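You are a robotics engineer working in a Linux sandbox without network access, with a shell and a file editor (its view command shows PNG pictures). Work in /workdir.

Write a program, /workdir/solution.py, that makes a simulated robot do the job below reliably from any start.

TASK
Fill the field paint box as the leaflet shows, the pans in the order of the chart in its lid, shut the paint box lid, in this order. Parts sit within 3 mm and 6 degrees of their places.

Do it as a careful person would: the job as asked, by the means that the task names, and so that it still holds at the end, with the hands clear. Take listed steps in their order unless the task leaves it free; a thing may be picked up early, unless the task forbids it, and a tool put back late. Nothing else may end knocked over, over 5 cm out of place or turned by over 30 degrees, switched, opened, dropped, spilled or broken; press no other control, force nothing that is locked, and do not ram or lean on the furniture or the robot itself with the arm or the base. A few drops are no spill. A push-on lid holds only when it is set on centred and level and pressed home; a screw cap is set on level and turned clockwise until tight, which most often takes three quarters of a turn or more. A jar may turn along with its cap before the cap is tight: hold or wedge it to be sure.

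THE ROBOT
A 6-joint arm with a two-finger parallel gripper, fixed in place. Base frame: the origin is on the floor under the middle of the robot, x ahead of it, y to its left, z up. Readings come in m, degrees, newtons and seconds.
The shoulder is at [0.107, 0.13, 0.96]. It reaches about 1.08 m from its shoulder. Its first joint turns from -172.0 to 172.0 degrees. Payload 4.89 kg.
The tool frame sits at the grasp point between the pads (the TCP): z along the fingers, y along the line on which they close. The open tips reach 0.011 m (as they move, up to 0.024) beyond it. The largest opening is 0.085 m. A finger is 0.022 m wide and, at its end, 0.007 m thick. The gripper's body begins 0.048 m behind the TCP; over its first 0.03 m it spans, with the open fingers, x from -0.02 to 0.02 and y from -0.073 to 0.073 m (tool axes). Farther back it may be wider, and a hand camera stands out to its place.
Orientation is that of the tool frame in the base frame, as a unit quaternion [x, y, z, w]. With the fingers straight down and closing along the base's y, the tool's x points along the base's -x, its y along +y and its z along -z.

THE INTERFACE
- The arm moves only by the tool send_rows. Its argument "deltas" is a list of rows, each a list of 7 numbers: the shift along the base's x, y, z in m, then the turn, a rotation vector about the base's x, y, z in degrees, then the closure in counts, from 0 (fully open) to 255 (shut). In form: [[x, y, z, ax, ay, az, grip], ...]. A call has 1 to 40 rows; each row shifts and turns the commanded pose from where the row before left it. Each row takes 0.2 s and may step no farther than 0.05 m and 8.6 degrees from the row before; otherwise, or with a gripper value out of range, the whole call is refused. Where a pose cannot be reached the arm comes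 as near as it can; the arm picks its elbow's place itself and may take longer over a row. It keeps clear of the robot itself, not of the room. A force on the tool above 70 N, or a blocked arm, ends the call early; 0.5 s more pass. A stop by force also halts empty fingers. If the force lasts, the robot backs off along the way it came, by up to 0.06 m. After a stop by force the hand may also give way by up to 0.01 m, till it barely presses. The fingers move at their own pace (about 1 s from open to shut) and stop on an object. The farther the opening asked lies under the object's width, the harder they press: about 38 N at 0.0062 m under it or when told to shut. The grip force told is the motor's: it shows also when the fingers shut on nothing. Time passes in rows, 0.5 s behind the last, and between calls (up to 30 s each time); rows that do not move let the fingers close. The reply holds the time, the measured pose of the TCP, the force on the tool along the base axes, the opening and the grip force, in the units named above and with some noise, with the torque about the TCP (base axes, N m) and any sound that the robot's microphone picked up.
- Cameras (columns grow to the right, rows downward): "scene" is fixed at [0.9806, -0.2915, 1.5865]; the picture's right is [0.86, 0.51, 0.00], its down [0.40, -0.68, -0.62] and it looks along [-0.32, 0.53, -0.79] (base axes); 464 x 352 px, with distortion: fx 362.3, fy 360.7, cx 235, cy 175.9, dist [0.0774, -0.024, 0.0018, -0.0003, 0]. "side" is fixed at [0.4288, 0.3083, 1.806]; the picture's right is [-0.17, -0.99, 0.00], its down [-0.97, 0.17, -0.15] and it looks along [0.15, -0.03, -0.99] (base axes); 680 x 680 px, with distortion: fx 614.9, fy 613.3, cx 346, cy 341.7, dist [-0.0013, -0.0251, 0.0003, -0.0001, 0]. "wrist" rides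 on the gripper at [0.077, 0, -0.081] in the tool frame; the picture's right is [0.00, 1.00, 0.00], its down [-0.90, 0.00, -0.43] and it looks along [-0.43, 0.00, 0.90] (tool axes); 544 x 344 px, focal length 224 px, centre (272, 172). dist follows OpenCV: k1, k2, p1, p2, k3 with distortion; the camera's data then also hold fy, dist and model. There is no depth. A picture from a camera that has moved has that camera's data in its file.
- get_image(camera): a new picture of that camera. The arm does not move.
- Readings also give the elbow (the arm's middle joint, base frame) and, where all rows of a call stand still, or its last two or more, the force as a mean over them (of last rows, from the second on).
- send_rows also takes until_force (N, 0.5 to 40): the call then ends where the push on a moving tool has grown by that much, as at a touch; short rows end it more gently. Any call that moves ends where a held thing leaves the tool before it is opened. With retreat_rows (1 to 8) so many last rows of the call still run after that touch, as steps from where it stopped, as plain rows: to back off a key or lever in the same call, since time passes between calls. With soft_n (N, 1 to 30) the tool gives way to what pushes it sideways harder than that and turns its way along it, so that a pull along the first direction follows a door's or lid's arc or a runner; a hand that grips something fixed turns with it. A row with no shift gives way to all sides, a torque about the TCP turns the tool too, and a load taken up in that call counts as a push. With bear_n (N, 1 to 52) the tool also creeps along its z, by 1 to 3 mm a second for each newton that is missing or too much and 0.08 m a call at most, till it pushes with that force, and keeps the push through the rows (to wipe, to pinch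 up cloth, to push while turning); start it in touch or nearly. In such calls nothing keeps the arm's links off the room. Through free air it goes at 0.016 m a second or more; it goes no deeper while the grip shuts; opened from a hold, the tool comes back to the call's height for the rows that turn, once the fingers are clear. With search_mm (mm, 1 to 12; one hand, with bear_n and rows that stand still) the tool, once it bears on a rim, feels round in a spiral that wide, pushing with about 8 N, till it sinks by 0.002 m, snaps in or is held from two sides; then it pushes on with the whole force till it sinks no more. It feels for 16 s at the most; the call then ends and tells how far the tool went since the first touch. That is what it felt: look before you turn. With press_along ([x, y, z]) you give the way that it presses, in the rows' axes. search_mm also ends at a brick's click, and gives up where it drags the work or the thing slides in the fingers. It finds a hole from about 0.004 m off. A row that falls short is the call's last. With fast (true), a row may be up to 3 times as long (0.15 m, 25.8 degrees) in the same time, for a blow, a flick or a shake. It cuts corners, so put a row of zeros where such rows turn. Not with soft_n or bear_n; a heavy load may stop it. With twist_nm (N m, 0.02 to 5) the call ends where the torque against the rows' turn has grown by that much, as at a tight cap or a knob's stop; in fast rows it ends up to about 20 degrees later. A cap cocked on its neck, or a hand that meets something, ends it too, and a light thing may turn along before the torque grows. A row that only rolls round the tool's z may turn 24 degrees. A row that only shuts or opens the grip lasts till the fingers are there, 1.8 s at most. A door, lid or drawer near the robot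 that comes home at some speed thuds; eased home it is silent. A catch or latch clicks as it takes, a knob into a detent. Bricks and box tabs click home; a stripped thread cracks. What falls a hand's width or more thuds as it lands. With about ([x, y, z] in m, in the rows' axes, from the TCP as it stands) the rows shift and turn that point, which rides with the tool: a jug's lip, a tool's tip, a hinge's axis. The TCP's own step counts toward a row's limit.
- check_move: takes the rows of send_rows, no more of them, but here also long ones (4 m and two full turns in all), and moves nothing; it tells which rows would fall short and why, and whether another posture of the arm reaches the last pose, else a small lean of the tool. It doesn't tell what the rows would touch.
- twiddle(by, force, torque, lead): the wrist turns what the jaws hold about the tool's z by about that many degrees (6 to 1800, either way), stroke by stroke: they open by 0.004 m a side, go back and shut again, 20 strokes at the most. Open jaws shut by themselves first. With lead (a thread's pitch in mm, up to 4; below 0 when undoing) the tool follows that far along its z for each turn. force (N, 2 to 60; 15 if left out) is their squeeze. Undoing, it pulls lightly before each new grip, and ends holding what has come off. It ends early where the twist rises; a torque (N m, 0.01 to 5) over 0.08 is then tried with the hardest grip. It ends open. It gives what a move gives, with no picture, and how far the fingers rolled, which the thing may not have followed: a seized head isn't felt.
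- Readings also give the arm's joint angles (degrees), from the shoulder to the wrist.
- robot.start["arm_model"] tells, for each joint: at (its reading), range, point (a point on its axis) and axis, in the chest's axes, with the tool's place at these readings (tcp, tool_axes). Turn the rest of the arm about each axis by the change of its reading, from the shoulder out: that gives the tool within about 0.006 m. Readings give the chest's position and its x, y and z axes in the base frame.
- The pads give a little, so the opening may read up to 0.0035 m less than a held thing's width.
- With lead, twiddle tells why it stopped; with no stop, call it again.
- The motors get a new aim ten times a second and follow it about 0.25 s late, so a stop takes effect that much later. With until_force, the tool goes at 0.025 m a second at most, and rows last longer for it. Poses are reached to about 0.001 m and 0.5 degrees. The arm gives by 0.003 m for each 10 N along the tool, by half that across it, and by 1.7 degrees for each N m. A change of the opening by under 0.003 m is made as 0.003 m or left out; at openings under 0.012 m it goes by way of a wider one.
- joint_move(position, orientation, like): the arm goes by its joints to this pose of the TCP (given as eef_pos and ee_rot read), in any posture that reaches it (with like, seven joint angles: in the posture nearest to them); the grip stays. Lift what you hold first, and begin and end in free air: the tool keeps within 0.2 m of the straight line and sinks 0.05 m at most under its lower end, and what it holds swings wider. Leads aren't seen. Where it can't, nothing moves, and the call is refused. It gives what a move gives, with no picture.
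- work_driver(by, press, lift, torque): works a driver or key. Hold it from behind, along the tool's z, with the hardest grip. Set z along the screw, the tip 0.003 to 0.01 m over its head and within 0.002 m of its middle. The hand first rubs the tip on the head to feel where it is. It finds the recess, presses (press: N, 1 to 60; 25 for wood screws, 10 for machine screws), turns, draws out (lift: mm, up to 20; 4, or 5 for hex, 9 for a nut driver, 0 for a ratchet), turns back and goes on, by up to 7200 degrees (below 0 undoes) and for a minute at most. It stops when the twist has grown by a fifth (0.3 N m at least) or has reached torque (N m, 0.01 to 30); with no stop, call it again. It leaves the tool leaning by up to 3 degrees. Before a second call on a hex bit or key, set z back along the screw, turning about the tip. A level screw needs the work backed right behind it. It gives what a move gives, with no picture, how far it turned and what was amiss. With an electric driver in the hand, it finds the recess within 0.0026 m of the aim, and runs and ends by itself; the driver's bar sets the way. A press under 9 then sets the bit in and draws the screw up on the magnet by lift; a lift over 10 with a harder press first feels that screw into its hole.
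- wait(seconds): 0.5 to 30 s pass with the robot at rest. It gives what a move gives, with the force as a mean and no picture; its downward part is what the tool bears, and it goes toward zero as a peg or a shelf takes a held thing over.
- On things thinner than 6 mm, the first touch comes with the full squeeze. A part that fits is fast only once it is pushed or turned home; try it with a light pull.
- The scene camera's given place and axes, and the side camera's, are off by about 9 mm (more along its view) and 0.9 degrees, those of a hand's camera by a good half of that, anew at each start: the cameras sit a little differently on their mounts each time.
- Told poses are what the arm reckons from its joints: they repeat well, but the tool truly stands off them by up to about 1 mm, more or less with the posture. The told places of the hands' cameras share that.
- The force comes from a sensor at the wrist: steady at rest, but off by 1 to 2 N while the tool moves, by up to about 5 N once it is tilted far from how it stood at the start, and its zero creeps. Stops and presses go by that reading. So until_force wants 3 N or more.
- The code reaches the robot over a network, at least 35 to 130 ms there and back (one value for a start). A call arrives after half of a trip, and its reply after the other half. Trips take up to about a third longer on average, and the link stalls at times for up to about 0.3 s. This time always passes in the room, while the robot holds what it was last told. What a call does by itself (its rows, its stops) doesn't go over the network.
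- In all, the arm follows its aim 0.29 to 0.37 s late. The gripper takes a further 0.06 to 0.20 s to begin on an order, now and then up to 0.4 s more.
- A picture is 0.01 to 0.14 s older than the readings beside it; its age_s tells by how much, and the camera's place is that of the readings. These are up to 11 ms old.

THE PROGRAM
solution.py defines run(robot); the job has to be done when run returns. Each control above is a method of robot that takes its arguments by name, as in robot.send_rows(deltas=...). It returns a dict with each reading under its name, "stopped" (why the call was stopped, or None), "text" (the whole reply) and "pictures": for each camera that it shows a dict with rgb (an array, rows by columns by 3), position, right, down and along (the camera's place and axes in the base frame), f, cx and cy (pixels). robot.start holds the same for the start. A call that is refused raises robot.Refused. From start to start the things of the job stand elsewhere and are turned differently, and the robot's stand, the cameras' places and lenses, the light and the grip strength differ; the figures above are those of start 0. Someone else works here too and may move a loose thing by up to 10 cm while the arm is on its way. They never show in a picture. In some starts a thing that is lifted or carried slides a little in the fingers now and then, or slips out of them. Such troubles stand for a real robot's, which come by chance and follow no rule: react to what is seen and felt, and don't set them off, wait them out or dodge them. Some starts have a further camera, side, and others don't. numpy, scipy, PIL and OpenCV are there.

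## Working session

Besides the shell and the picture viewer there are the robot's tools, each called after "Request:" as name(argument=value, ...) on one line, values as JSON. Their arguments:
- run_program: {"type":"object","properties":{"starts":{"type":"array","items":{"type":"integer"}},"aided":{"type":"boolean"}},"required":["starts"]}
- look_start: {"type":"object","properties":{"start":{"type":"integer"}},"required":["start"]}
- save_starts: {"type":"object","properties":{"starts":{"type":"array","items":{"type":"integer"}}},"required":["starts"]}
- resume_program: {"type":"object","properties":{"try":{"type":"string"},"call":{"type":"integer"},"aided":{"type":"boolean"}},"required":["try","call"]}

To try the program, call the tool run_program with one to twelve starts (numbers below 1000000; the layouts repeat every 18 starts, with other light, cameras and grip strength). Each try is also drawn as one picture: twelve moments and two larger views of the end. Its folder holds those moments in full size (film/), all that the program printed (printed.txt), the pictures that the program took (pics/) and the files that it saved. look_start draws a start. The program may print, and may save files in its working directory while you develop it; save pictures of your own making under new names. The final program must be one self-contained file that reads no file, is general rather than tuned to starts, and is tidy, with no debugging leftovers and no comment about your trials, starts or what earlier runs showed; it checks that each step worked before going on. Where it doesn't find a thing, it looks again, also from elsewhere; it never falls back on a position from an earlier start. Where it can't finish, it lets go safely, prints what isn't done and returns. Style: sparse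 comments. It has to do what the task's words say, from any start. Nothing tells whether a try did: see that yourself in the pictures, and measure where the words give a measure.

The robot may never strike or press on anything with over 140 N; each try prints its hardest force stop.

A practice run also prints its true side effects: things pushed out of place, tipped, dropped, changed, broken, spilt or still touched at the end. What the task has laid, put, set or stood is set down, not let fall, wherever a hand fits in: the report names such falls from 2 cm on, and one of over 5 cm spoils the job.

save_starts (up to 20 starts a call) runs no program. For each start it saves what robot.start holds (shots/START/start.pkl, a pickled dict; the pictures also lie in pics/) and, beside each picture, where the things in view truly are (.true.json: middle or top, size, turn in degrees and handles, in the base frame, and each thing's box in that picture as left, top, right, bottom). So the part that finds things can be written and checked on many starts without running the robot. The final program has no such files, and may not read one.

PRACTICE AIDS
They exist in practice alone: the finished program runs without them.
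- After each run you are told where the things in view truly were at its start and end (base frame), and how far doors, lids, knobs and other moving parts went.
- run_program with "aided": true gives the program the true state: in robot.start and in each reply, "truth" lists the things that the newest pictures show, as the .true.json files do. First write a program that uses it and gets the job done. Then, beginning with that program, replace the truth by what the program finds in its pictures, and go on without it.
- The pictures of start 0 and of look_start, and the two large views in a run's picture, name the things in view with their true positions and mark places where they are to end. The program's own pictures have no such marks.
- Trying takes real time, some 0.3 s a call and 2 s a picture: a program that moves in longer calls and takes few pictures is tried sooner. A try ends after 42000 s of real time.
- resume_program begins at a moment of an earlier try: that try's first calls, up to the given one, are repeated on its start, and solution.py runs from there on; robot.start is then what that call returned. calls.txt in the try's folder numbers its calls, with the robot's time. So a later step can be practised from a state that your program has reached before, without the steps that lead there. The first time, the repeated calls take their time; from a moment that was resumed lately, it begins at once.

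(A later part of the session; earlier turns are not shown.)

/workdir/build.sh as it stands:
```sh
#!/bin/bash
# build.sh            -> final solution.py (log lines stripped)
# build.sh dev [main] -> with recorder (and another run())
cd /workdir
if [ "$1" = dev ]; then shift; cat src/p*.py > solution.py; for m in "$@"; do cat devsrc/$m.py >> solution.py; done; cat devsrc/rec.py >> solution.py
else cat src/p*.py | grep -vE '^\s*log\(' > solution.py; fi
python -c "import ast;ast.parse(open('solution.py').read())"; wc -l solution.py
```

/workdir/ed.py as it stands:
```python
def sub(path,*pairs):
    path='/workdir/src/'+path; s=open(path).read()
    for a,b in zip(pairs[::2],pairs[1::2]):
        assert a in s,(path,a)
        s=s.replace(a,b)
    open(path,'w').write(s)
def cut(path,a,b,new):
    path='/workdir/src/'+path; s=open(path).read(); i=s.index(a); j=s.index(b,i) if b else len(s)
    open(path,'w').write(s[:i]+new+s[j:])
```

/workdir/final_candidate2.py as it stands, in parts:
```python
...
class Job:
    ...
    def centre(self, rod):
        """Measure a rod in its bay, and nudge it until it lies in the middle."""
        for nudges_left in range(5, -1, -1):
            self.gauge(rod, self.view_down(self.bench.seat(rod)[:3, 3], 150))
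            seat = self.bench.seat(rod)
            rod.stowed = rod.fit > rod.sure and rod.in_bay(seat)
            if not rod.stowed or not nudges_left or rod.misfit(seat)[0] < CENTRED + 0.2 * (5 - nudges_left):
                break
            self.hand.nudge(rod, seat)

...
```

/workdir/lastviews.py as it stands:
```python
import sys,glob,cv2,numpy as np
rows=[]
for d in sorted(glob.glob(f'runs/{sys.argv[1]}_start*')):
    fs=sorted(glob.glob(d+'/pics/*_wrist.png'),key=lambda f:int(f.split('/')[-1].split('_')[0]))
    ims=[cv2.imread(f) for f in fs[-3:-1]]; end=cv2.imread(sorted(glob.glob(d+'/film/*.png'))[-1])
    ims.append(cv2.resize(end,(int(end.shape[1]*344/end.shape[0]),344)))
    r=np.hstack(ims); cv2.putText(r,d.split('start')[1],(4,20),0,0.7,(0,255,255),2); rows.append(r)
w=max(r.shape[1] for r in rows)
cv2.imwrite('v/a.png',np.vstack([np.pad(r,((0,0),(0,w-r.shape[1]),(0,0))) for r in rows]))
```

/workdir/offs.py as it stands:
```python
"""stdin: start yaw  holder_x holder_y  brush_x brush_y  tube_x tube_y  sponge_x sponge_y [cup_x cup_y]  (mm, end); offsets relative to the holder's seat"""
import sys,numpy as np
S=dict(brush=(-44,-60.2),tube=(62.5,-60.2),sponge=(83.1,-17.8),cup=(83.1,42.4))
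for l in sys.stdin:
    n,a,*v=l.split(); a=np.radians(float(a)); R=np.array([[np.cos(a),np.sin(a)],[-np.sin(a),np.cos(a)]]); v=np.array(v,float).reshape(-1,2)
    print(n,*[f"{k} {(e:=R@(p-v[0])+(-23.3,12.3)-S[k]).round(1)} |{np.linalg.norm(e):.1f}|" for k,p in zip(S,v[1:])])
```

```bash
cd /workdir && python3 - <<'E'
from ed import *
sub('p9_job.py','for nudges_left in range(5, -1, -1):','for nudges_left in range(7, -1, -1):','CENTRED + 0.2 * (5 - nudges_left)','CENTRED + 0.07 * (7 - nudges_left)')
E
./build.sh && cp solution.py final_candidate3.py && diff final_candidate2.py solution.py
```

```text
2317 solution.py
2153c2153
<         for nudges_left in range(5, -1, -1):
---
>         for nudges_left in range(7, -1, -1):
2157c2157
<             if not rod.stowed or not nudges_left or rod.misfit(seat)[0] < CENTRED + 0.2 * (5 - nudges_left):
---
>             if not rod.stowed or not nudges_left or rod.misfit(seat)[0] < CENTRED + 0.07 * (7 - nudges_left):
```

Request:
run_program(starts=[1019,1020,1021,1022,1023,1024,1025,1026,1028,1029,1030,1031])

```text
start 1019: the program ran to its end; ended at 3636 s after 1908 calls; force stops 0; side effects: none; picture: runs/031_start1019/film.png
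truly, at the start (base frame, m): pan holder middle [0.747, 0.48, 0.768], turned -90.0 degrees; paint pan middle [0.718, 0.608, 0.75], turned -106.0 degrees; paint pan middle [0.499, -0.012, 0.757], turned -62.0 degrees; paint pan middle [0.742, 0.121, 0.757], turned 18.0 degrees; paint pan middle [0.514, 0.11, 0.757], turned -136.0 degrees; paint pan middle [0.559, -0.108, 0.752], turned -168.0 degrees; paint pan middle [0.617, 0.63, 0.746], turned -2.0 degrees; paint pan middle [0.618, 0.024, 0.757], turned 5.0 degrees; paint pan middle [0.512, 0.476, 0.757], turned -172.0 degrees; paint pan middle [0.798, 0.27, 0.757], turned 10.0 degrees; paint pan middle [0.515, 0.355, 0.757], turned 50.0 degrees; paint pan middle [0.609, 0.572, 0.757], turned 138.0 degrees; paint pan middle [0.847, -0.046, 0.75], turned 176.0 degrees; travel brush middle [0.777, 0.01, 0.762], turned -90.0 degrees; gouache tube middle [0.653, 0.015, 0.757], turned -90.0 degrees; small sponge middle [0.73, -0.073, 0.759], turned 88.0 degrees
truly, at the end (base frame, m): pan holder middle [0.641, 0.27, 0.764], turned -90.0 degrees; paint pan middle [0.618, 0.445, 0.757], turned -90.0 degrees; paint pan middle [0.671, 0.31, 0.764], turned 90.0 degrees; paint pan middle [0.528, 0.445, 0.757], turned 90.0 degrees; paint pan middle [0.67, 0.257, 0.764], turned -90.0 degrees; paint pan middle [0.67, 0.231, 0.764], turned -90.0 degrees; paint pan middle [0.67, 0.205, 0.764], turned -90.0 degrees; paint pan middle [0.61, 0.335, 0.764], turned 90.0 degrees; paint pan middle [0.61, 0.309, 0.764], turned -90.0 degrees; paint pan middle [0.61, 0.283, 0.764], turned 90.0 degrees; paint pan middle [0.61, 0.257, 0.764], turned 90.0 degrees; paint pan middle [0.61, 0.231, 0.764], turned 90.0 degrees; paint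 pan middle [0.61, 0.205, 0.764], turned -90.0 degrees; travel brush middle [0.568, 0.289, 0.761], turned -90.0 degrees; gouache tube middle [0.567, 0.184, 0.761], turned -91.0 degrees; small sponge middle [0.61, 0.163, 0.763], turned 90.0 degrees
The paint pan 1 is not stowed: it does not go down
The paint pan 2 is not stowed: the grip did not hold
The paint pan 3 is not stowed: the grip did not hold; it does not go down
The paint pan 4 is not stowed: the grip did not hold
The paint pan 5 is not stowed: the fingers met something
Not done: paint pan 1, paint pan 2, paint pan 3, paint pan 4, paint pan 5, centring the water cup, shutting the lid.

start 1020: the program ran to its end; ended at 1190 s after 565 calls; force stops 0; side effects: none; picture: runs/031_start1020/film.png
truly, at the start (base frame, m): pan holder middle [0.507, 0.62, 0.768], turned -45.0 degrees; paint pan middle [0.334, 0.575, 0.757], turned -34.0 degrees; paint pan middle [0.832, 0.294, 0.757], turned 51.0 degrees; paint pan middle [0.45, 0.472, 0.757], turned -45.0 degrees; paint pan middle [0.744, 0.472, 0.757], turned -103.0 degrees; paint pan middle [0.971, 0.29, 0.746], turned -135.0 degrees; paint pan middle [0.302, 0.51, 0.757], turned 172.0 degrees; paint pan middle [0.919, 0.346, 0.746], turned 53.0 degrees; paint pan middle [0.359, 0.465, 0.757], turned -45.0 degrees; paint pan middle [0.553, 0.243, 0.757], turned 133.0 degrees; paint pan middle [0.651, 0.575, 0.757], turned -133.0 degrees; paint pan middle [0.375, 0.721, 0.746], turned -169.0 degrees; paint pan middle [0.823, 0.115, 0.755], turned -93.0 degrees; travel brush middle [0.861, 0.309, 0.762], turned -45.0 degrees; gouache tube middle [0.801, 0.223, 0.757], turned -61.0 degrees; small sponge middle [0.902, 0.196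, 0.759], turned -125.0 degrees
truly, at the end (base frame, m): pan holder middle [0.58, 0.395, 0.764], turned -45.0 degrees; paint pan middle [0.556, 0.462, 0.764], turned -45.0 degrees; paint pan middle [0.574, 0.444, 0.764], turned 135.0 degrees; paint pan middle [0.592, 0.425, 0.764], turned -45.0 degrees; paint pan middle [0.611, 0.407, 0.764], turned -45.0 degrees; paint pan middle [0.629, 0.389, 0.764], turned -45.0 degrees; paint pan middle [0.647, 0.37, 0.764], turned 134.0 degrees; paint pan middle [0.513, 0.42, 0.764], turned 135.0 degrees; paint pan middle [0.532, 0.401, 0.764], turned -45.0 degrees; paint pan middle [0.55, 0.383, 0.764], turned 135.0 degrees; paint pan middle [0.568, 0.365, 0.764], turned 135.0 degrees; paint pan middle [0.586, 0.346, 0.764], turned 135.0 degrees; paint pan middle [0.605, 0.328, 0.764], turned -45.0 degrees; travel brush middle [0.515, 0.358, 0.761], turned -45.0 degrees; gouache tube middle [0.591, 0.283, 0.761], turned -45.0 degrees; small sponge middle [0.635, 0.298, 0.763], turned 135.0 degrees
The box is filled and shut.

start 1021: the program ran to its end; ended at 1106 s after 532 calls; force stops 0; side effects: none; picture: runs/031_start1021/film.png
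truly, at the start (base frame, m): pan holder middle [0.542, 0.514, 0.768], turned -45.0 degrees; paint pan middle [0.42, 0.57, 0.75], turned -68.0 degrees; paint pan middle [0.771, 0.079, 0.757], turned -104.0 degrees; paint pan middle [0.479, 0.354, 0.757], turned 109.0 degrees; paint pan middle [0.582, 0.141, 0.757], turned -28.0 degrees; paint pan middle [0.817, -0.121, 0.746], turned -175.0 degrees; paint pan middle [0.255, 0.489, 0.746], turned -148.0 degrees; paint pan middle [0.902, 0.26, 0.757], turned 83.0 degrees; paint pan middle [0.392, 0.34, 0.757], turned 103.0 degrees; paint pan middle [0.845, 0.279, 0.757], turned 121.0 degrees; paint pan middle [0.43, 0.291, 0.757], turned 66.0 degrees; paint pan middle [0.302, 0.515, 0.746], turned 86.0 degrees; paint pan middle [0.779, 0.003, 0.757], turned -65.0 degrees; travel brush middle [0.896, 0.203, 0.762], turned -45.0 degrees; gouache tube middle [0.826, 0.149, 0.757], turned 84.0 degrees; small sponge middle [0.856, -0.042, 0.748], turned -9.0 degrees
truly, at the end (base frame, m): pan holder middle [0.616, 0.288, 0.764], turned -45.0 degrees; paint pan middle [0.591, 0.355, 0.764], turned -45.0 degrees; paint pan middle [0.61, 0.336, 0.764], turned -45.0 degrees; paint pan middle [0.628, 0.318, 0.764], turned 134.0 degrees; paint pan middle [0.647, 0.3, 0.764], turned -46.0 degrees; paint pan middle [0.665, 0.281, 0.764], turned 134.0 degrees; paint pan middle [0.683, 0.263, 0.764], turned 135.0 degrees; paint pan middle [0.549, 0.313, 0.764], turned 134.0 degrees; paint pan middle [0.567, 0.294, 0.764], turned 135.0 degrees; paint pan middle [0.585, 0.276, 0.764], turned 134.0 degrees; paint pan middle [0.604, 0.257, 0.764], turned 134.0 degrees; paint pan middle [0.623, 0.239, 0.764], turned -45.0 degrees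; paint pan middle [0.641, 0.221, 0.764], turned -45.0 degrees; travel brush middle [0.551, 0.251, 0.761], turned -45.0 degrees; gouache tube middle [0.626, 0.177, 0.761], turned -46.0 degrees; small sponge middle [0.67, 0.192, 0.763], turned -45.0 degrees
The box is filled and shut.

start 1022: the program ran to its end; ended at 1481 s after 719 calls; force stops 0; side effects: none; picture: runs/031_start1022/film.png
truly, at the start (base frame, m): pan holder middle [0.578, 0.549, 0.768], turned -45.0 degrees; paint pan middle [0.454, 0.536, 0.757], turned -110.0 degrees; paint pan middle [0.874, 0.238, 0.757], turned -38.0 degrees; paint pan middle [0.69, 0.506, 0.757], turned 56.0 degrees; paint pan middle [0.7, 0.115, 0.757], turned -2.0 degrees; paint pan middle [1.05, 0.177, 0.746], turned -45.0 degrees; paint pan middle [0.336, 0.507, 0.746], turned 133.0 degrees; paint pan middle [0.804, 0.118, 0.757], turned -45.0 degrees; paint pan middle [0.472, 0.382, 0.757], turned 43.0 degrees; paint pan middle [0.856, 0.358, 0.757], turned 100.0 degrees; paint pan middle [0.518, 0.279, 0.757], turned -5.0 degrees; paint pan middle [0.382, 0.572, 0.746], turned -102.0 degrees; paint pan middle [1.017, 0.253, 0.746], turned 113.0 degrees; travel brush middle [0.931, 0.238, 0.762], turned -45.0 degrees; gouache tube middle [0.822, 0.187, 0.757], turned 85.0 degrees; small sponge middle [0.894, 0.014, 0.748], turned 153.0 degrees
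truly, at the end (base frame, m): pan holder middle [0.652, 0.324, 0.764], turned -45.0 degrees; paint pan middle [0.626, 0.391, 0.764], turned -46.0 degrees; paint pan middle [0.645, 0.372, 0.764], turned -45.0 degrees; paint pan middle [0.664, 0.354, 0.764], turned 135.0 degrees; paint pan middle [0.682, 0.336, 0.764], turned -45.0 degrees; paint pan middle [0.701, 0.317, 0.764], turned -46.0 degrees; paint pan middle [0.72, 0.298, 0.764], turned 135.0 degrees; paint pan middle [0.584, 0.349, 0.764], turned -46.0 degrees; paint pan middle [0.603, 0.33, 0.764], turned 134.0 degrees; paint pan middle [0.622, 0.312, 0.764], turned 134.0 degrees; paint pan middle [0.64, 0.294, 0.764], turned -46.0 degrees; paint pan middle [0.658, 0.275, 0.764], turned 134.0 degrees; paint pan middle [0.677, 0.257, 0.764], turned -46.0 degrees; travel brush middle [0.586, 0.286, 0.761], turned -45.0 degrees; gouache tube middle [0.661, 0.21, 0.761], turned -46.0 degrees; small sponge middle [0.706, 0.228, 0.763], turned 134.0 degrees
The box is filled and shut.

start 1023: the program ran to its end; ended at 1195 s after 540 calls; force stops 0; side effects: none; picture: runs/031_start1023/film.png
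truly, at the start (base frame, m): pan holder middle [0.401, 0.585, 0.768], turned -45.0 degrees; paint pan middle [0.286, 0.462, 0.757], turned 102.0 degrees; paint pan middle [0.547, 0.058, 0.753], turned 135.0 degrees; paint pan middle [0.375, 0.286, 0.757], turned 141.0 degrees; paint pan middle [0.671, 0.295, 0.757], turned -19.0 degrees; paint pan middle [0.704, 0.017, 0.746], turned -176.0 degrees; paint pan middle [0.174, 0.501, 0.757], turned -128.0 degrees; paint pan middle [0.708, 0.264, 0.757], turned -48.0 degrees; paint pan middle [0.252, 0.429, 0.757], turned -45.0 degrees; paint pan middle [0.697, 0.454, 0.746], turned -159.0 degrees; paint pan middle [0.547, 0.571, 0.751], turned 27.0 degrees; paint pan middle [0.224, 0.555, 0.757], turned 28.0 degrees; paint pan middle [0.611, 0.021, 0.757], turned 97.0 degrees; travel brush middle [0.754, 0.274, 0.762], turned -45.0 degrees; gouache tube middle [0.658, 0.249, 0.757], turned -45.0 degrees; small sponge middle [0.708, 0.144, 0.759], turned 69.0 degrees
truly, at the end (base frame, m): pan holder middle [0.475, 0.359, 0.764], turned -45.0 degrees; paint pan middle [0.451, 0.427, 0.764], turned 135.0 degrees; paint pan middle [0.469, 0.408, 0.764], turned -46.0 degrees; paint pan middle [0.488, 0.39, 0.764], turned 135.0 degrees; paint pan middle [0.506, 0.371, 0.764], turned -45.0 degrees; paint pan middle [0.524, 0.353, 0.764], turned 135.0 degrees; paint pan middle [0.543, 0.334, 0.764], turned 135.0 degrees; paint pan middle [0.408, 0.384, 0.764], turned -45.0 degrees; paint pan middle [0.426, 0.366, 0.764], turned -45.0 degrees; paint pan middle [0.445, 0.347, 0.764], turned -45.0 degrees; paint pan middle [0.463, 0.328, 0.764], turned -45.0 degrees; paint pan middle [0.482, 0.31, 0.764], turned -45.0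 degrees; paint pan middle [0.5, 0.292, 0.764], turned 135.0 degrees; travel brush middle [0.41, 0.322, 0.761], turned -45.0 degrees; gouache tube middle [0.485, 0.247, 0.761], turned -45.0 degrees; small sponge middle [0.529, 0.263, 0.763], turned -46.0 degrees
The box is filled and shut.

start 1024: the program ran to its end; ended at 1183 s after 589 calls; force stops 0; side effects: none; picture: runs/031_start1024/film.png
truly, at the start (base frame, m): pan holder middle [0.507, 0.62, 0.768], turned -45.0 degrees; paint pan middle [0.357, 0.669, 0.746], turned 42.0 degrees; paint pan middle [0.684, 0.139, 0.757], turned -45.0 degrees; paint pan middle [0.444, 0.444, 0.757], turned -157.0 degrees; paint pan middle [0.775, 0.386, 0.757], turned -33.0 degrees; paint pan middle [0.858, 0.169, 0.757], turned 22.0 degrees; paint pan middle [0.292, 0.534, 0.757], turned 54.0 degrees; paint pan middle [0.621, 0.118, 0.752], turned -38.0 degrees; paint pan middle [0.359, 0.465, 0.757], turned -45.0 degrees; paint pan middle [0.639, 0.197, 0.757], turned -135.0 degrees; paint pan middle [0.611, 0.567, 0.757], turned -110.0 degrees; paint pan middle [0.366, 0.523, 0.757], turned -89.0 degrees; paint pan middle [0.849, 0.069, 0.746], turned 167.0 degrees; travel brush middle [0.861, 0.309, 0.762], turned -45.0 degrees; gouache tube middle [0.729, 0.226, 0.757], turned 20.0 degrees; small sponge middle [0.943, 0.309, 0.757], turned -95.0 degrees
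truly, at the end (base frame, m): pan holder middle [0.581, 0.396, 0.764], turned -45.0 degrees; paint pan middle [0.556, 0.463, 0.764], turned 135.0 degrees; paint pan middle [0.574, 0.445, 0.764], turned -45.0 degrees; paint pan middle [0.593, 0.426, 0.764], turned -45.0 degrees; paint pan middle [0.611, 0.408, 0.764], turned -45.0 degrees; paint pan middle [0.63, 0.39, 0.764], turned -45.0 degrees; paint pan middle [0.648, 0.371, 0.764], turned -45.0 degrees; paint pan middle [0.514, 0.42, 0.764], turned 135.0 degrees; paint pan middle [0.532, 0.402, 0.764], turned -45.0 degrees; paint pan middle [0.551, 0.383, 0.764], turned -45.0 degrees; paint pan middle [0.57, 0.365, 0.764], turned -45.0 degrees; paint pan middle [0.588, 0.346, 0.764], turned 135.0 degrees; paint pan middle [0.606, 0.329, 0.764], turned 135.0 degrees; travel brush middle [0.516, 0.358, 0.761], turned -45.0 degrees; gouache tube middle [0.59, 0.283, 0.761], turned -46.0 degrees; small sponge middle [0.636, 0.297, 0.763], turned 135.0 degrees
The box is filled and shut.

start 1025: the program ran to its end; ended at 1287 s after 615 calls; force stops 0; side effects: none; picture: runs/031_start1025/film.png
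truly, at the start (base frame, m): pan holder middle [0.542, 0.655, 0.768], turned -45.0 degrees; paint pan middle [0.407, 0.684, 0.753], turned 75.0 degrees; paint pan middle [0.729, 0.146, 0.757], turned -128.0 degrees; paint pan middle [0.496, 0.483, 0.757], turned -3.0 degrees; paint pan middle [0.736, 0.298, 0.757], turned -157.0 degrees; paint pan middle [0.989, 0.31, 0.757], turned -12.0 degrees; paint pan middle [0.27, 0.607, 0.746], turned -145.0 degrees; paint pan middle [0.872, 0.319, 0.757], turned -37.0 degrees; paint pan middle [0.424, 0.501, 0.757], turned 50.0 degrees; paint pan middle [0.835, 0.466, 0.757], turned 178.0 degrees; paint pan middle [0.755, 0.549, 0.757], turned 165.0 degrees; paint pan middle [0.45, 0.625, 0.757], turned -103.0 degrees; paint pan middle [0.842, 0.07, 0.746], turned 113.0 degrees; travel brush middle [0.896, 0.344, 0.762], turned -45.0 degrees; gouache tube middle [0.8, 0.275, 0.757], turned -157.0 degrees; small sponge middle [0.921, 0.204, 0.756], turned -169.0 degrees
truly, at the end (base frame, m): pan holder middle [0.616, 0.43, 0.764], turned -45.0 degrees; paint pan middle [0.591, 0.497, 0.764], turned 136.0 degrees; paint pan middle [0.61, 0.479, 0.764], turned -45.0 degrees; paint pan middle [0.628, 0.46, 0.764], turned -45.0 degrees; paint pan middle [0.647, 0.441, 0.764], turned -45.0 degrees; paint pan middle [0.665, 0.423, 0.764], turned -45.0 degrees; paint pan middle [0.683, 0.405, 0.764], turned 136.0 degrees; paint pan middle [0.549, 0.455, 0.764], turned 136.0 degrees; paint pan middle [0.567, 0.436, 0.764], turned 135.0 degrees; paint pan middle [0.586, 0.417, 0.764], turned -45.0 degrees; paint pan middle [0.604, 0.4, 0.764], turned 135.0 degrees; paint pan middle [0.622, 0.381, 0.764], turned 136.0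 degrees; paint pan middle [0.641, 0.362, 0.764], turned 135.0 degrees; travel brush middle [0.55, 0.393, 0.761], turned -45.0 degrees; gouache tube middle [0.626, 0.318, 0.761], turned -45.0 degrees; small sponge middle [0.671, 0.332, 0.763], turned 136.0 degrees
The box is filled and shut.

start 1026: the program ran to its end; ended at 6862 s after 3763 calls; force stops 0; side effects: none; picture: runs/031_start1026/film.png
truly, at the start (base frame, m): pan holder middle [0.578, 0.479, 0.768], turned -45.0 degrees; paint pan middle [0.435, 0.383, 0.757], turned 130.0 degrees; paint pan middle [0.726, -0.029, 0.757], turned -24.0 degrees; paint pan middle [0.486, 0.233, 0.757], turned -62.0 degrees; paint pan middle [0.574, 0.16, 0.757], turned -75.0 degrees; paint pan middle [0.799, -0.086, 0.757], turned 61.0 degrees; paint pan middle [0.356, 0.385, 0.757], turned -9.0 degrees; paint pan middle [0.989, 0.202, 0.746], turned -135.0 degrees; paint pan middle [0.427, 0.297, 0.757], turned 72.0 degrees; paint pan middle [0.945, 0.269, 0.746], turned -46.0 degrees; paint pan middle [0.712, 0.416, 0.757], turned -56.0 degrees; paint pan middle [0.485, 0.619, 0.746], turned 37.0 degrees; paint pan middle [0.803, -0.018, 0.757], turned -157.0 degrees; travel brush middle [0.931, 0.168, 0.762], turned -45.0 degrees; gouache tube middle [0.863, 0.123, 0.757], turned -96.0 degrees; small sponge middle [1.002, 0.061, 0.755], turned 62.0 degrees
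truly, at the end (base frame, m): pan holder middle [0.65, 0.254, 0.764], turned -45.0 degrees; paint pan middle [0.511, 0.362, 0.757], turned 135.0 degrees; paint pan middle [0.644, 0.302, 0.764], turned 135.0 degrees; paint pan middle [0.447, 0.299, 0.757], turned -15.0 degrees; paint pan middle [0.794, 0.122, 0.757], turned -45.0 degrees; paint pan middle [0.751, 0.037, 0.757], turned 135.0 degrees; paint pan middle [0.879, 0.079, 0.757], turned -45.0 degrees; paint pan middle [0.447, 0.426, 0.757], turned -45.0 degrees; paint pan middle [0.383, 0.362, 0.757], turned 135.0 degrees; paint pan middle [0.836, -0.006, 0.757], turned -45.0 degrees; paint pan middle [0.638, 0.224, 0.764], turned -45.0 degrees; paint pan middle [0.657, 0.206, 0.764], turned -45.0 degrees; paint pan middle [0.676, 0.187, 0.764], turned -45.0 degrees; travel brush middle [0.586, 0.217, 0.761], turned -45.0 degrees; gouache tube middle [0.661, 0.142, 0.761], turned -46.0 degrees; small sponge middle [0.706, 0.157, 0.763], turned -45.0 degrees
The paint pan 1 is not stowed: it does not go down
The paint pan 2 is not stowed: the grip did not hold
The paint pan 3 is not stowed: the grip did not hold
The paint pan 4 is not stowed: it does not go down
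The paint pan 5 is not stowed: it does not go down
The paint pan 6 is not stowed: it does not go down
The paint pan 7 is not stowed: it does not go down
The paint pan 8 is not stowed: it does not go down
The paint pan 9 is not stowed: the grip did not hold; it slipped out; it does not go down
Not done: paint pan 1, paint pan 2, paint pan 3, paint pan 4, paint pan 5, paint pan 6, paint pan 7, paint pan 8, paint pan 9, shutting the lid.

start 1028: the program ran to its end; ended at 1391 s after 674 calls; force stops 0; side effects: none; picture: runs/031_start1028/film.png
truly, at the start (base frame, m): pan holder middle [0.436, 0.62, 0.768], turned -45.0 degrees; paint pan middle [0.226, 0.626, 0.746], turned -150.0 degrees; paint pan middle [0.569, 0.102, 0.752], turned 112.0 degrees; paint pan middle [0.506, 0.534, 0.757], turned 164.0 degrees; paint pan middle [0.573, 0.223, 0.757], turned -87.0 degrees; paint pan middle [0.771, 0.075, 0.746], turned 55.0 degrees; paint pan middle [0.164, 0.585, 0.746], turned 176.0 degrees; paint pan middle [0.742, 0.221, 0.757], turned 157.0 degrees; paint pan middle [0.325, 0.477, 0.757], turned -90.0 degrees; paint pan middle [0.741, 0.482, 0.746], turned -138.0 degrees; paint pan middle [0.563, 0.552, 0.757], turned -36.0 degrees; paint pan middle [0.363, 0.546, 0.757], turned 74.0 degrees; paint pan middle [0.763, 0.175, 0.757], turned 105.0 degrees; travel brush middle [0.79, 0.309, 0.762], turned -45.0 degrees; gouache tube middle [0.681, 0.262, 0.757], turned -156.0 degrees; small sponge middle [0.812, 0.141, 0.748], turned -15.0 degrees
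truly, at the end (base frame, m): pan holder middle [0.511, 0.395, 0.764], turned -45.0 degrees; paint pan middle [0.485, 0.462, 0.764], turned -45.0 degrees; paint pan middle [0.504, 0.444, 0.764], turned 135.0 degrees; paint pan middle [0.523, 0.425, 0.764], turned -45.0 degrees; paint pan middle [0.541, 0.406, 0.764], turned -45.0 degrees; paint pan middle [0.56, 0.388, 0.764], turned 135.0 degrees; paint pan middle [0.578, 0.37, 0.764], turned 135.0 degrees; paint pan middle [0.444, 0.419, 0.764], turned 135.0 degrees; paint pan middle [0.462, 0.401, 0.764], turned -45.0 degrees; paint pan middle [0.481, 0.382, 0.764], turned -45.0 degrees; paint pan middle [0.517, 0.346, 0.764], turned -45.0 degrees; paint pan middle [0.535, 0.328, 0.764], turned 135.0 degrees; travel brush middle [0.445, 0.358, 0.761], turned -45.0 degrees; gouache tube middle [0.521, 0.282, 0.761], turned -45.0 degrees; small sponge middle [0.564, 0.299, 0.763], turned -45.0 degrees; water cup middle [0.607, 0.341, 0.764], turned -153.0 degrees
The box is filled and shut.

start 1029: the program ran to its end; ended at 1213 s after 574 calls; force stops 0; side effects: none; picture: runs/031_start1029/film.png
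truly, at the start (base frame, m): pan holder middle [0.578, 0.549, 0.768], turned -45.0 degrees; paint pan middle [0.467, 0.444, 0.757], turned -45.0 degrees; paint pan middle [0.876, 0.244, 0.757], turned 65.0 degrees; paint pan middle [0.709, 0.493, 0.757], turned -6.0 degrees; paint pan middle [0.518, 0.289, 0.757], turned -130.0 degrees; paint pan middle [0.785, 0.037, 0.757], turned 22.0 degrees; paint pan middle [0.419, 0.416, 0.757], turned 146.0 degrees; paint pan middle [0.773, 0.115, 0.757], turned 47.0 degrees; paint pan middle [0.288, 0.521, 0.746], turned -139.0 degrees; paint pan middle [0.762, 0.204, 0.757], turned -144.0 degrees; paint pan middle [0.503, 0.38, 0.757], turned 25.0 degrees; paint pan middle [0.46, 0.503, 0.757], turned -45.0 degrees; paint pan middle [0.92, 0.172, 0.757], turned 97.0 degrees; travel brush middle [0.931, 0.238, 0.762], turned -45.0 degrees; gouache tube middle [0.991, 0.266, 0.747], turned -34.0 degrees; small sponge middle [0.845, -0.028, 0.748], turned -43.0 degrees
truly, at the end (base frame, m): pan holder middle [0.651, 0.324, 0.764], turned -45.0 degrees; paint pan middle [0.627, 0.392, 0.764], turned -45.0 degrees; paint pan middle [0.645, 0.373, 0.764], turned 135.0 degrees; paint pan middle [0.682, 0.335, 0.764], turned -46.0 degrees; paint pan middle [0.7, 0.317, 0.764], turned -46.0 degrees; paint pan middle [0.719, 0.298, 0.764], turned 134.0 degrees; paint pan middle [0.584, 0.35, 0.764], turned 134.0 degrees; paint pan middle [0.603, 0.331, 0.764], turned -45.0 degrees; paint pan middle [0.621, 0.312, 0.764], turned -45.0 degrees; paint pan middle [0.639, 0.294, 0.764], turned -45.0 degrees; paint pan middle [0.657, 0.276, 0.764], turned -45.0 degrees; paint pan middle [0.676, 0.257, 0.764], turned 135.0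 degrees; travel brush middle [0.587, 0.287, 0.761], turned -45.0 degrees; gouache tube middle [0.662, 0.212, 0.761], turned -45.0 degrees; small sponge middle [0.706, 0.227, 0.763], turned -45.0 degrees; water cup middle [0.749, 0.27, 0.764], turned -75.0 degrees
The box is filled and shut.

start 1030: the program ran to its end; ended at 1163 s after 571 calls; force stops 0; side effects: none; picture: runs/031_start1030/film.png
truly, at the start (base frame, m): pan holder middle [0.726, -0.401, 0.768], turned -135.0 degrees; paint pan middle [0.739, -0.248, 0.752], turned 5.0 degrees; paint pan middle [0.28, -0.638, 0.757], turned -159.0 degrees; paint pan middle [0.303, -0.489, 0.757], turned -146.0 degrees; paint pan middle [0.579, -0.639, 0.757], turned -171.0 degrees; paint pan middle [0.185, -0.579, 0.757], turned 158.0 degrees; paint pan middle [0.613, -0.21, 0.757], turned -135.0 degrees; paint pan middle [0.375, -0.706, 0.757], turned -113.0 degrees; paint pan middle [0.571, -0.252, 0.757], turned -135.0 degrees; paint pan middle [0.38, -0.619, 0.757], turned -75.0 degrees; paint pan middle [0.298, -0.55, 0.757], turned 99.0 degrees; paint pan middle [0.675, -0.313, 0.757], turned 34.0 degrees; paint pan middle [0.287, -0.86, 0.746], turned -45.0 degrees; travel brush middle [0.415, -0.754, 0.762], turned -135.0 degrees; gouache tube middle [0.315, -0.688, 0.757], turned 74.0 degrees; small sponge middle [0.215, -0.744, 0.748], turned 152.0 degrees
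truly, at the end (base frame, m): pan holder middle [0.501, -0.476, 0.764], turned -135.0 degrees; paint pan middle [0.568, -0.45, 0.764], turned 45.0 degrees; paint pan middle [0.55, -0.469, 0.764], turned -135.0 degrees; paint pan middle [0.531, -0.488, 0.764], turned -135.0 degrees; paint pan middle [0.512, -0.506, 0.764], turned -135.0 degrees; paint pan middle [0.494, -0.524, 0.764], turned -135.0 degrees; paint pan middle [0.475, -0.543, 0.764], turned -135.0 degrees; paint pan middle [0.526, -0.408, 0.764], turned -135.0 degrees; paint pan middle [0.507, -0.427, 0.764], turned -134.0 degrees; paint pan middle [0.489, -0.445, 0.764], turned 45.0 degrees; paint pan middle [0.471, -0.464, 0.764], turned 45.0 degrees; paint pan middle [0.453, -0.482, 0.764], turned 45.0 degrees; paint pan middle [0.434, -0.5, 0.764], turned -135.0 degrees; travel brush middle [0.464, -0.41, 0.761], turned -135.0 degrees; gouache tube middle [0.389, -0.485, 0.761], turned -137.0 degrees; small sponge middle [0.404, -0.53, 0.763], turned 45.0 degrees
The box is filled and shut.

start 1031: the program ran to its end; ended at 1219 s after 586 calls; force stops 0; side effects: none; picture: runs/031_start1031/film.png
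truly, at the start (base frame, m): pan holder middle [0.472, 0.655, 0.768], turned -45.0 degrees; paint pan middle [0.343, 0.655, 0.757], turned -143.0 degrees; paint pan middle [0.673, 0.25, 0.757], turned -105.0 degrees; paint pan middle [0.382, 0.433, 0.757], turned -72.0 degrees; paint pan middle [0.48, 0.309, 0.757], turned -135.0 degrees; paint pan middle [0.945, 0.235, 0.746], turned -43.0 degrees; paint pan middle [0.221, 0.572, 0.752], turned 64.0 degrees; paint pan middle [0.81, 0.299, 0.757], turned -145.0 degrees; paint pan middle [0.36, 0.493, 0.757], turned 78.0 degrees; paint pan middle [0.688, 0.494, 0.757], turned 46.0 degrees; paint pan middle [0.61, 0.629, 0.757], turned -173.0 degrees; paint pan middle [0.274, 0.601, 0.757], turned -125.0 degrees; paint pan middle [0.843, 0.112, 0.746], turned -38.0 degrees; travel brush middle [0.825, 0.344, 0.762], turned -45.0 degrees; gouache tube middle [0.732, 0.289, 0.757], turned -26.0 degrees; small sponge middle [0.92, 0.335, 0.757], turned 102.0 degrees
truly, at the end (base frame, m): pan holder middle [0.546, 0.43, 0.764], turned -45.0 degrees; paint pan middle [0.52, 0.497, 0.764], turned -45.0 degrees; paint pan middle [0.539, 0.479, 0.764], turned -45.0 degrees; paint pan middle [0.558, 0.46, 0.764], turned -45.0 degrees; paint pan middle [0.576, 0.441, 0.764], turned -45.0 degrees; paint pan middle [0.595, 0.423, 0.764], turned -45.0 degrees; paint pan middle [0.613, 0.405, 0.764], turned -45.0 degrees; paint pan middle [0.478, 0.454, 0.764], turned -45.0 degrees; paint pan middle [0.497, 0.436, 0.764], turned 135.0 degrees; paint pan middle [0.516, 0.417, 0.764], turned 135.0 degrees; paint pan middle [0.534, 0.4, 0.764], turned 135.0 degrees; paint pan middle [0.553, 0.38, 0.764], turned 135.0 degrees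; paint pan middle [0.571, 0.363, 0.764], turned -45.0 degrees; travel brush middle [0.48, 0.394, 0.761], turned -45.0 degrees; gouache tube middle [0.556, 0.318, 0.761], turned -45.0 degrees; small sponge middle [0.599, 0.334, 0.763], turned 135.0 degrees
The box is filled and shut.
```

```bash
cd /workdir
python3 offs.py <<'E'
1020 -45 580 395 515 358 591 283 635 298
1021 -45 616 288 551 251 626 177 670 192
1022 -45 652 324 586 286 661 210 706 228
1023 -45 475 359 410 322 485 247 529 263
1024 -45 581 396 516 358 590 283 636 297
1025 -45 616 430 550 393 626 318 671 332
1028 -45 511 395 445 358 521 282 564 299 607 341
1029 -45 651 324 587 287 662 212 706 227 749 270
1030 -135 501 -476 464 -410 389 -485 404 -530
1031 -45 546 430 480 394 556 318 599 334
E
python3 - <<'E'
import glob,cv2,numpy as np
ims=[]
for s in (1019,1026):
    fs=sorted(glob.glob(f'runs/031_start{s}/pics/*_wrist.png'),key=lambda f:int(f.split('/')[-1].split('_')[0]))
    print(s,[int(f.split('/')[-1].split('_')[0]) for f in fs[16:40]])
    for f in fs[21:30]:
        im=cv2.resize(cv2.imread(f),None,fx=0.75,fy=0.75,interpolation=cv2.INTER_AREA); cv2.putText(im,f'{s} '+f.split('/')[-1][:3],(2,14),0,0.5,(0,255,255),1); ims.append(im)
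cv2.imwrite('v/a.png',np.vstack([np.hstack(ims[i:i+3]) for i in range(0,18,3)]))
E
```

```text
1020 brush [0.9 0.4] |1.0| tube [1.2 1.1] |1.6| sponge [1.1 0.4] |1.2|
1021 brush [0.9 0.4] |1.0| tube [-0.2  1.1] |1.1| sponge [-0.3  0.4] |0.5|
1022 brush [ 0.9 -1. ] |1.4| tube [ 1.2 -1.7] |2.1| sponge [-0.3  0.4] |0.5|
1023 brush [0.9 0.4] |1.0| tube [0.5 0.4] |0.6| sponge [-0.3  0.4] |0.5|
1024 brush [ 1.6 -0.3] |1.6| tube [ 0.5 -1. ] |1.1| sponge [ 2.5 -1. ] |2.7|
1025 brush [ 0.2 -0.3] |0.4| tube [0.5 0.4] |0.6| sponge [ 1.8 -0.3] |1.8|
1028 brush [ 0.2 -0.3] |0.4| tube [ 1.2 -0.3] |1.2| sponge [-1.  -0.3] |1.1| cup [-0.3 -0.4] |0.5|
1029 brush [1.6 1.1] |1.9| tube [1.2 1.1] |1.6| sponge [1.1 0.4] |1.2| cup [1.1 1. ] |1.5|
1030 brush [ 0.2 -0.3] |0.4| tube [-0.2 -0.3] |0.4| sponge [ 0.4 -0.3] |0.5|
1031 brush [-0.5  0.4] |0.6| tube [0.5 0.4] |0.6| sponge [-1.  -0.3] |1.1|
1019 [43, 46, 49, 51, 55, 60, 69, 71, 75, 80, 83, 92, 95, 98, 101, 106, 110, 123, 126, 130, 134, 138, 148, 150]
1026 [43, 46, 49, 51, 55, 60, 64, 72, 76, 78, 82, 87, 91, 99, 102, 105, 108, 113, 117, 125, 128, 130, 134, 138]
```

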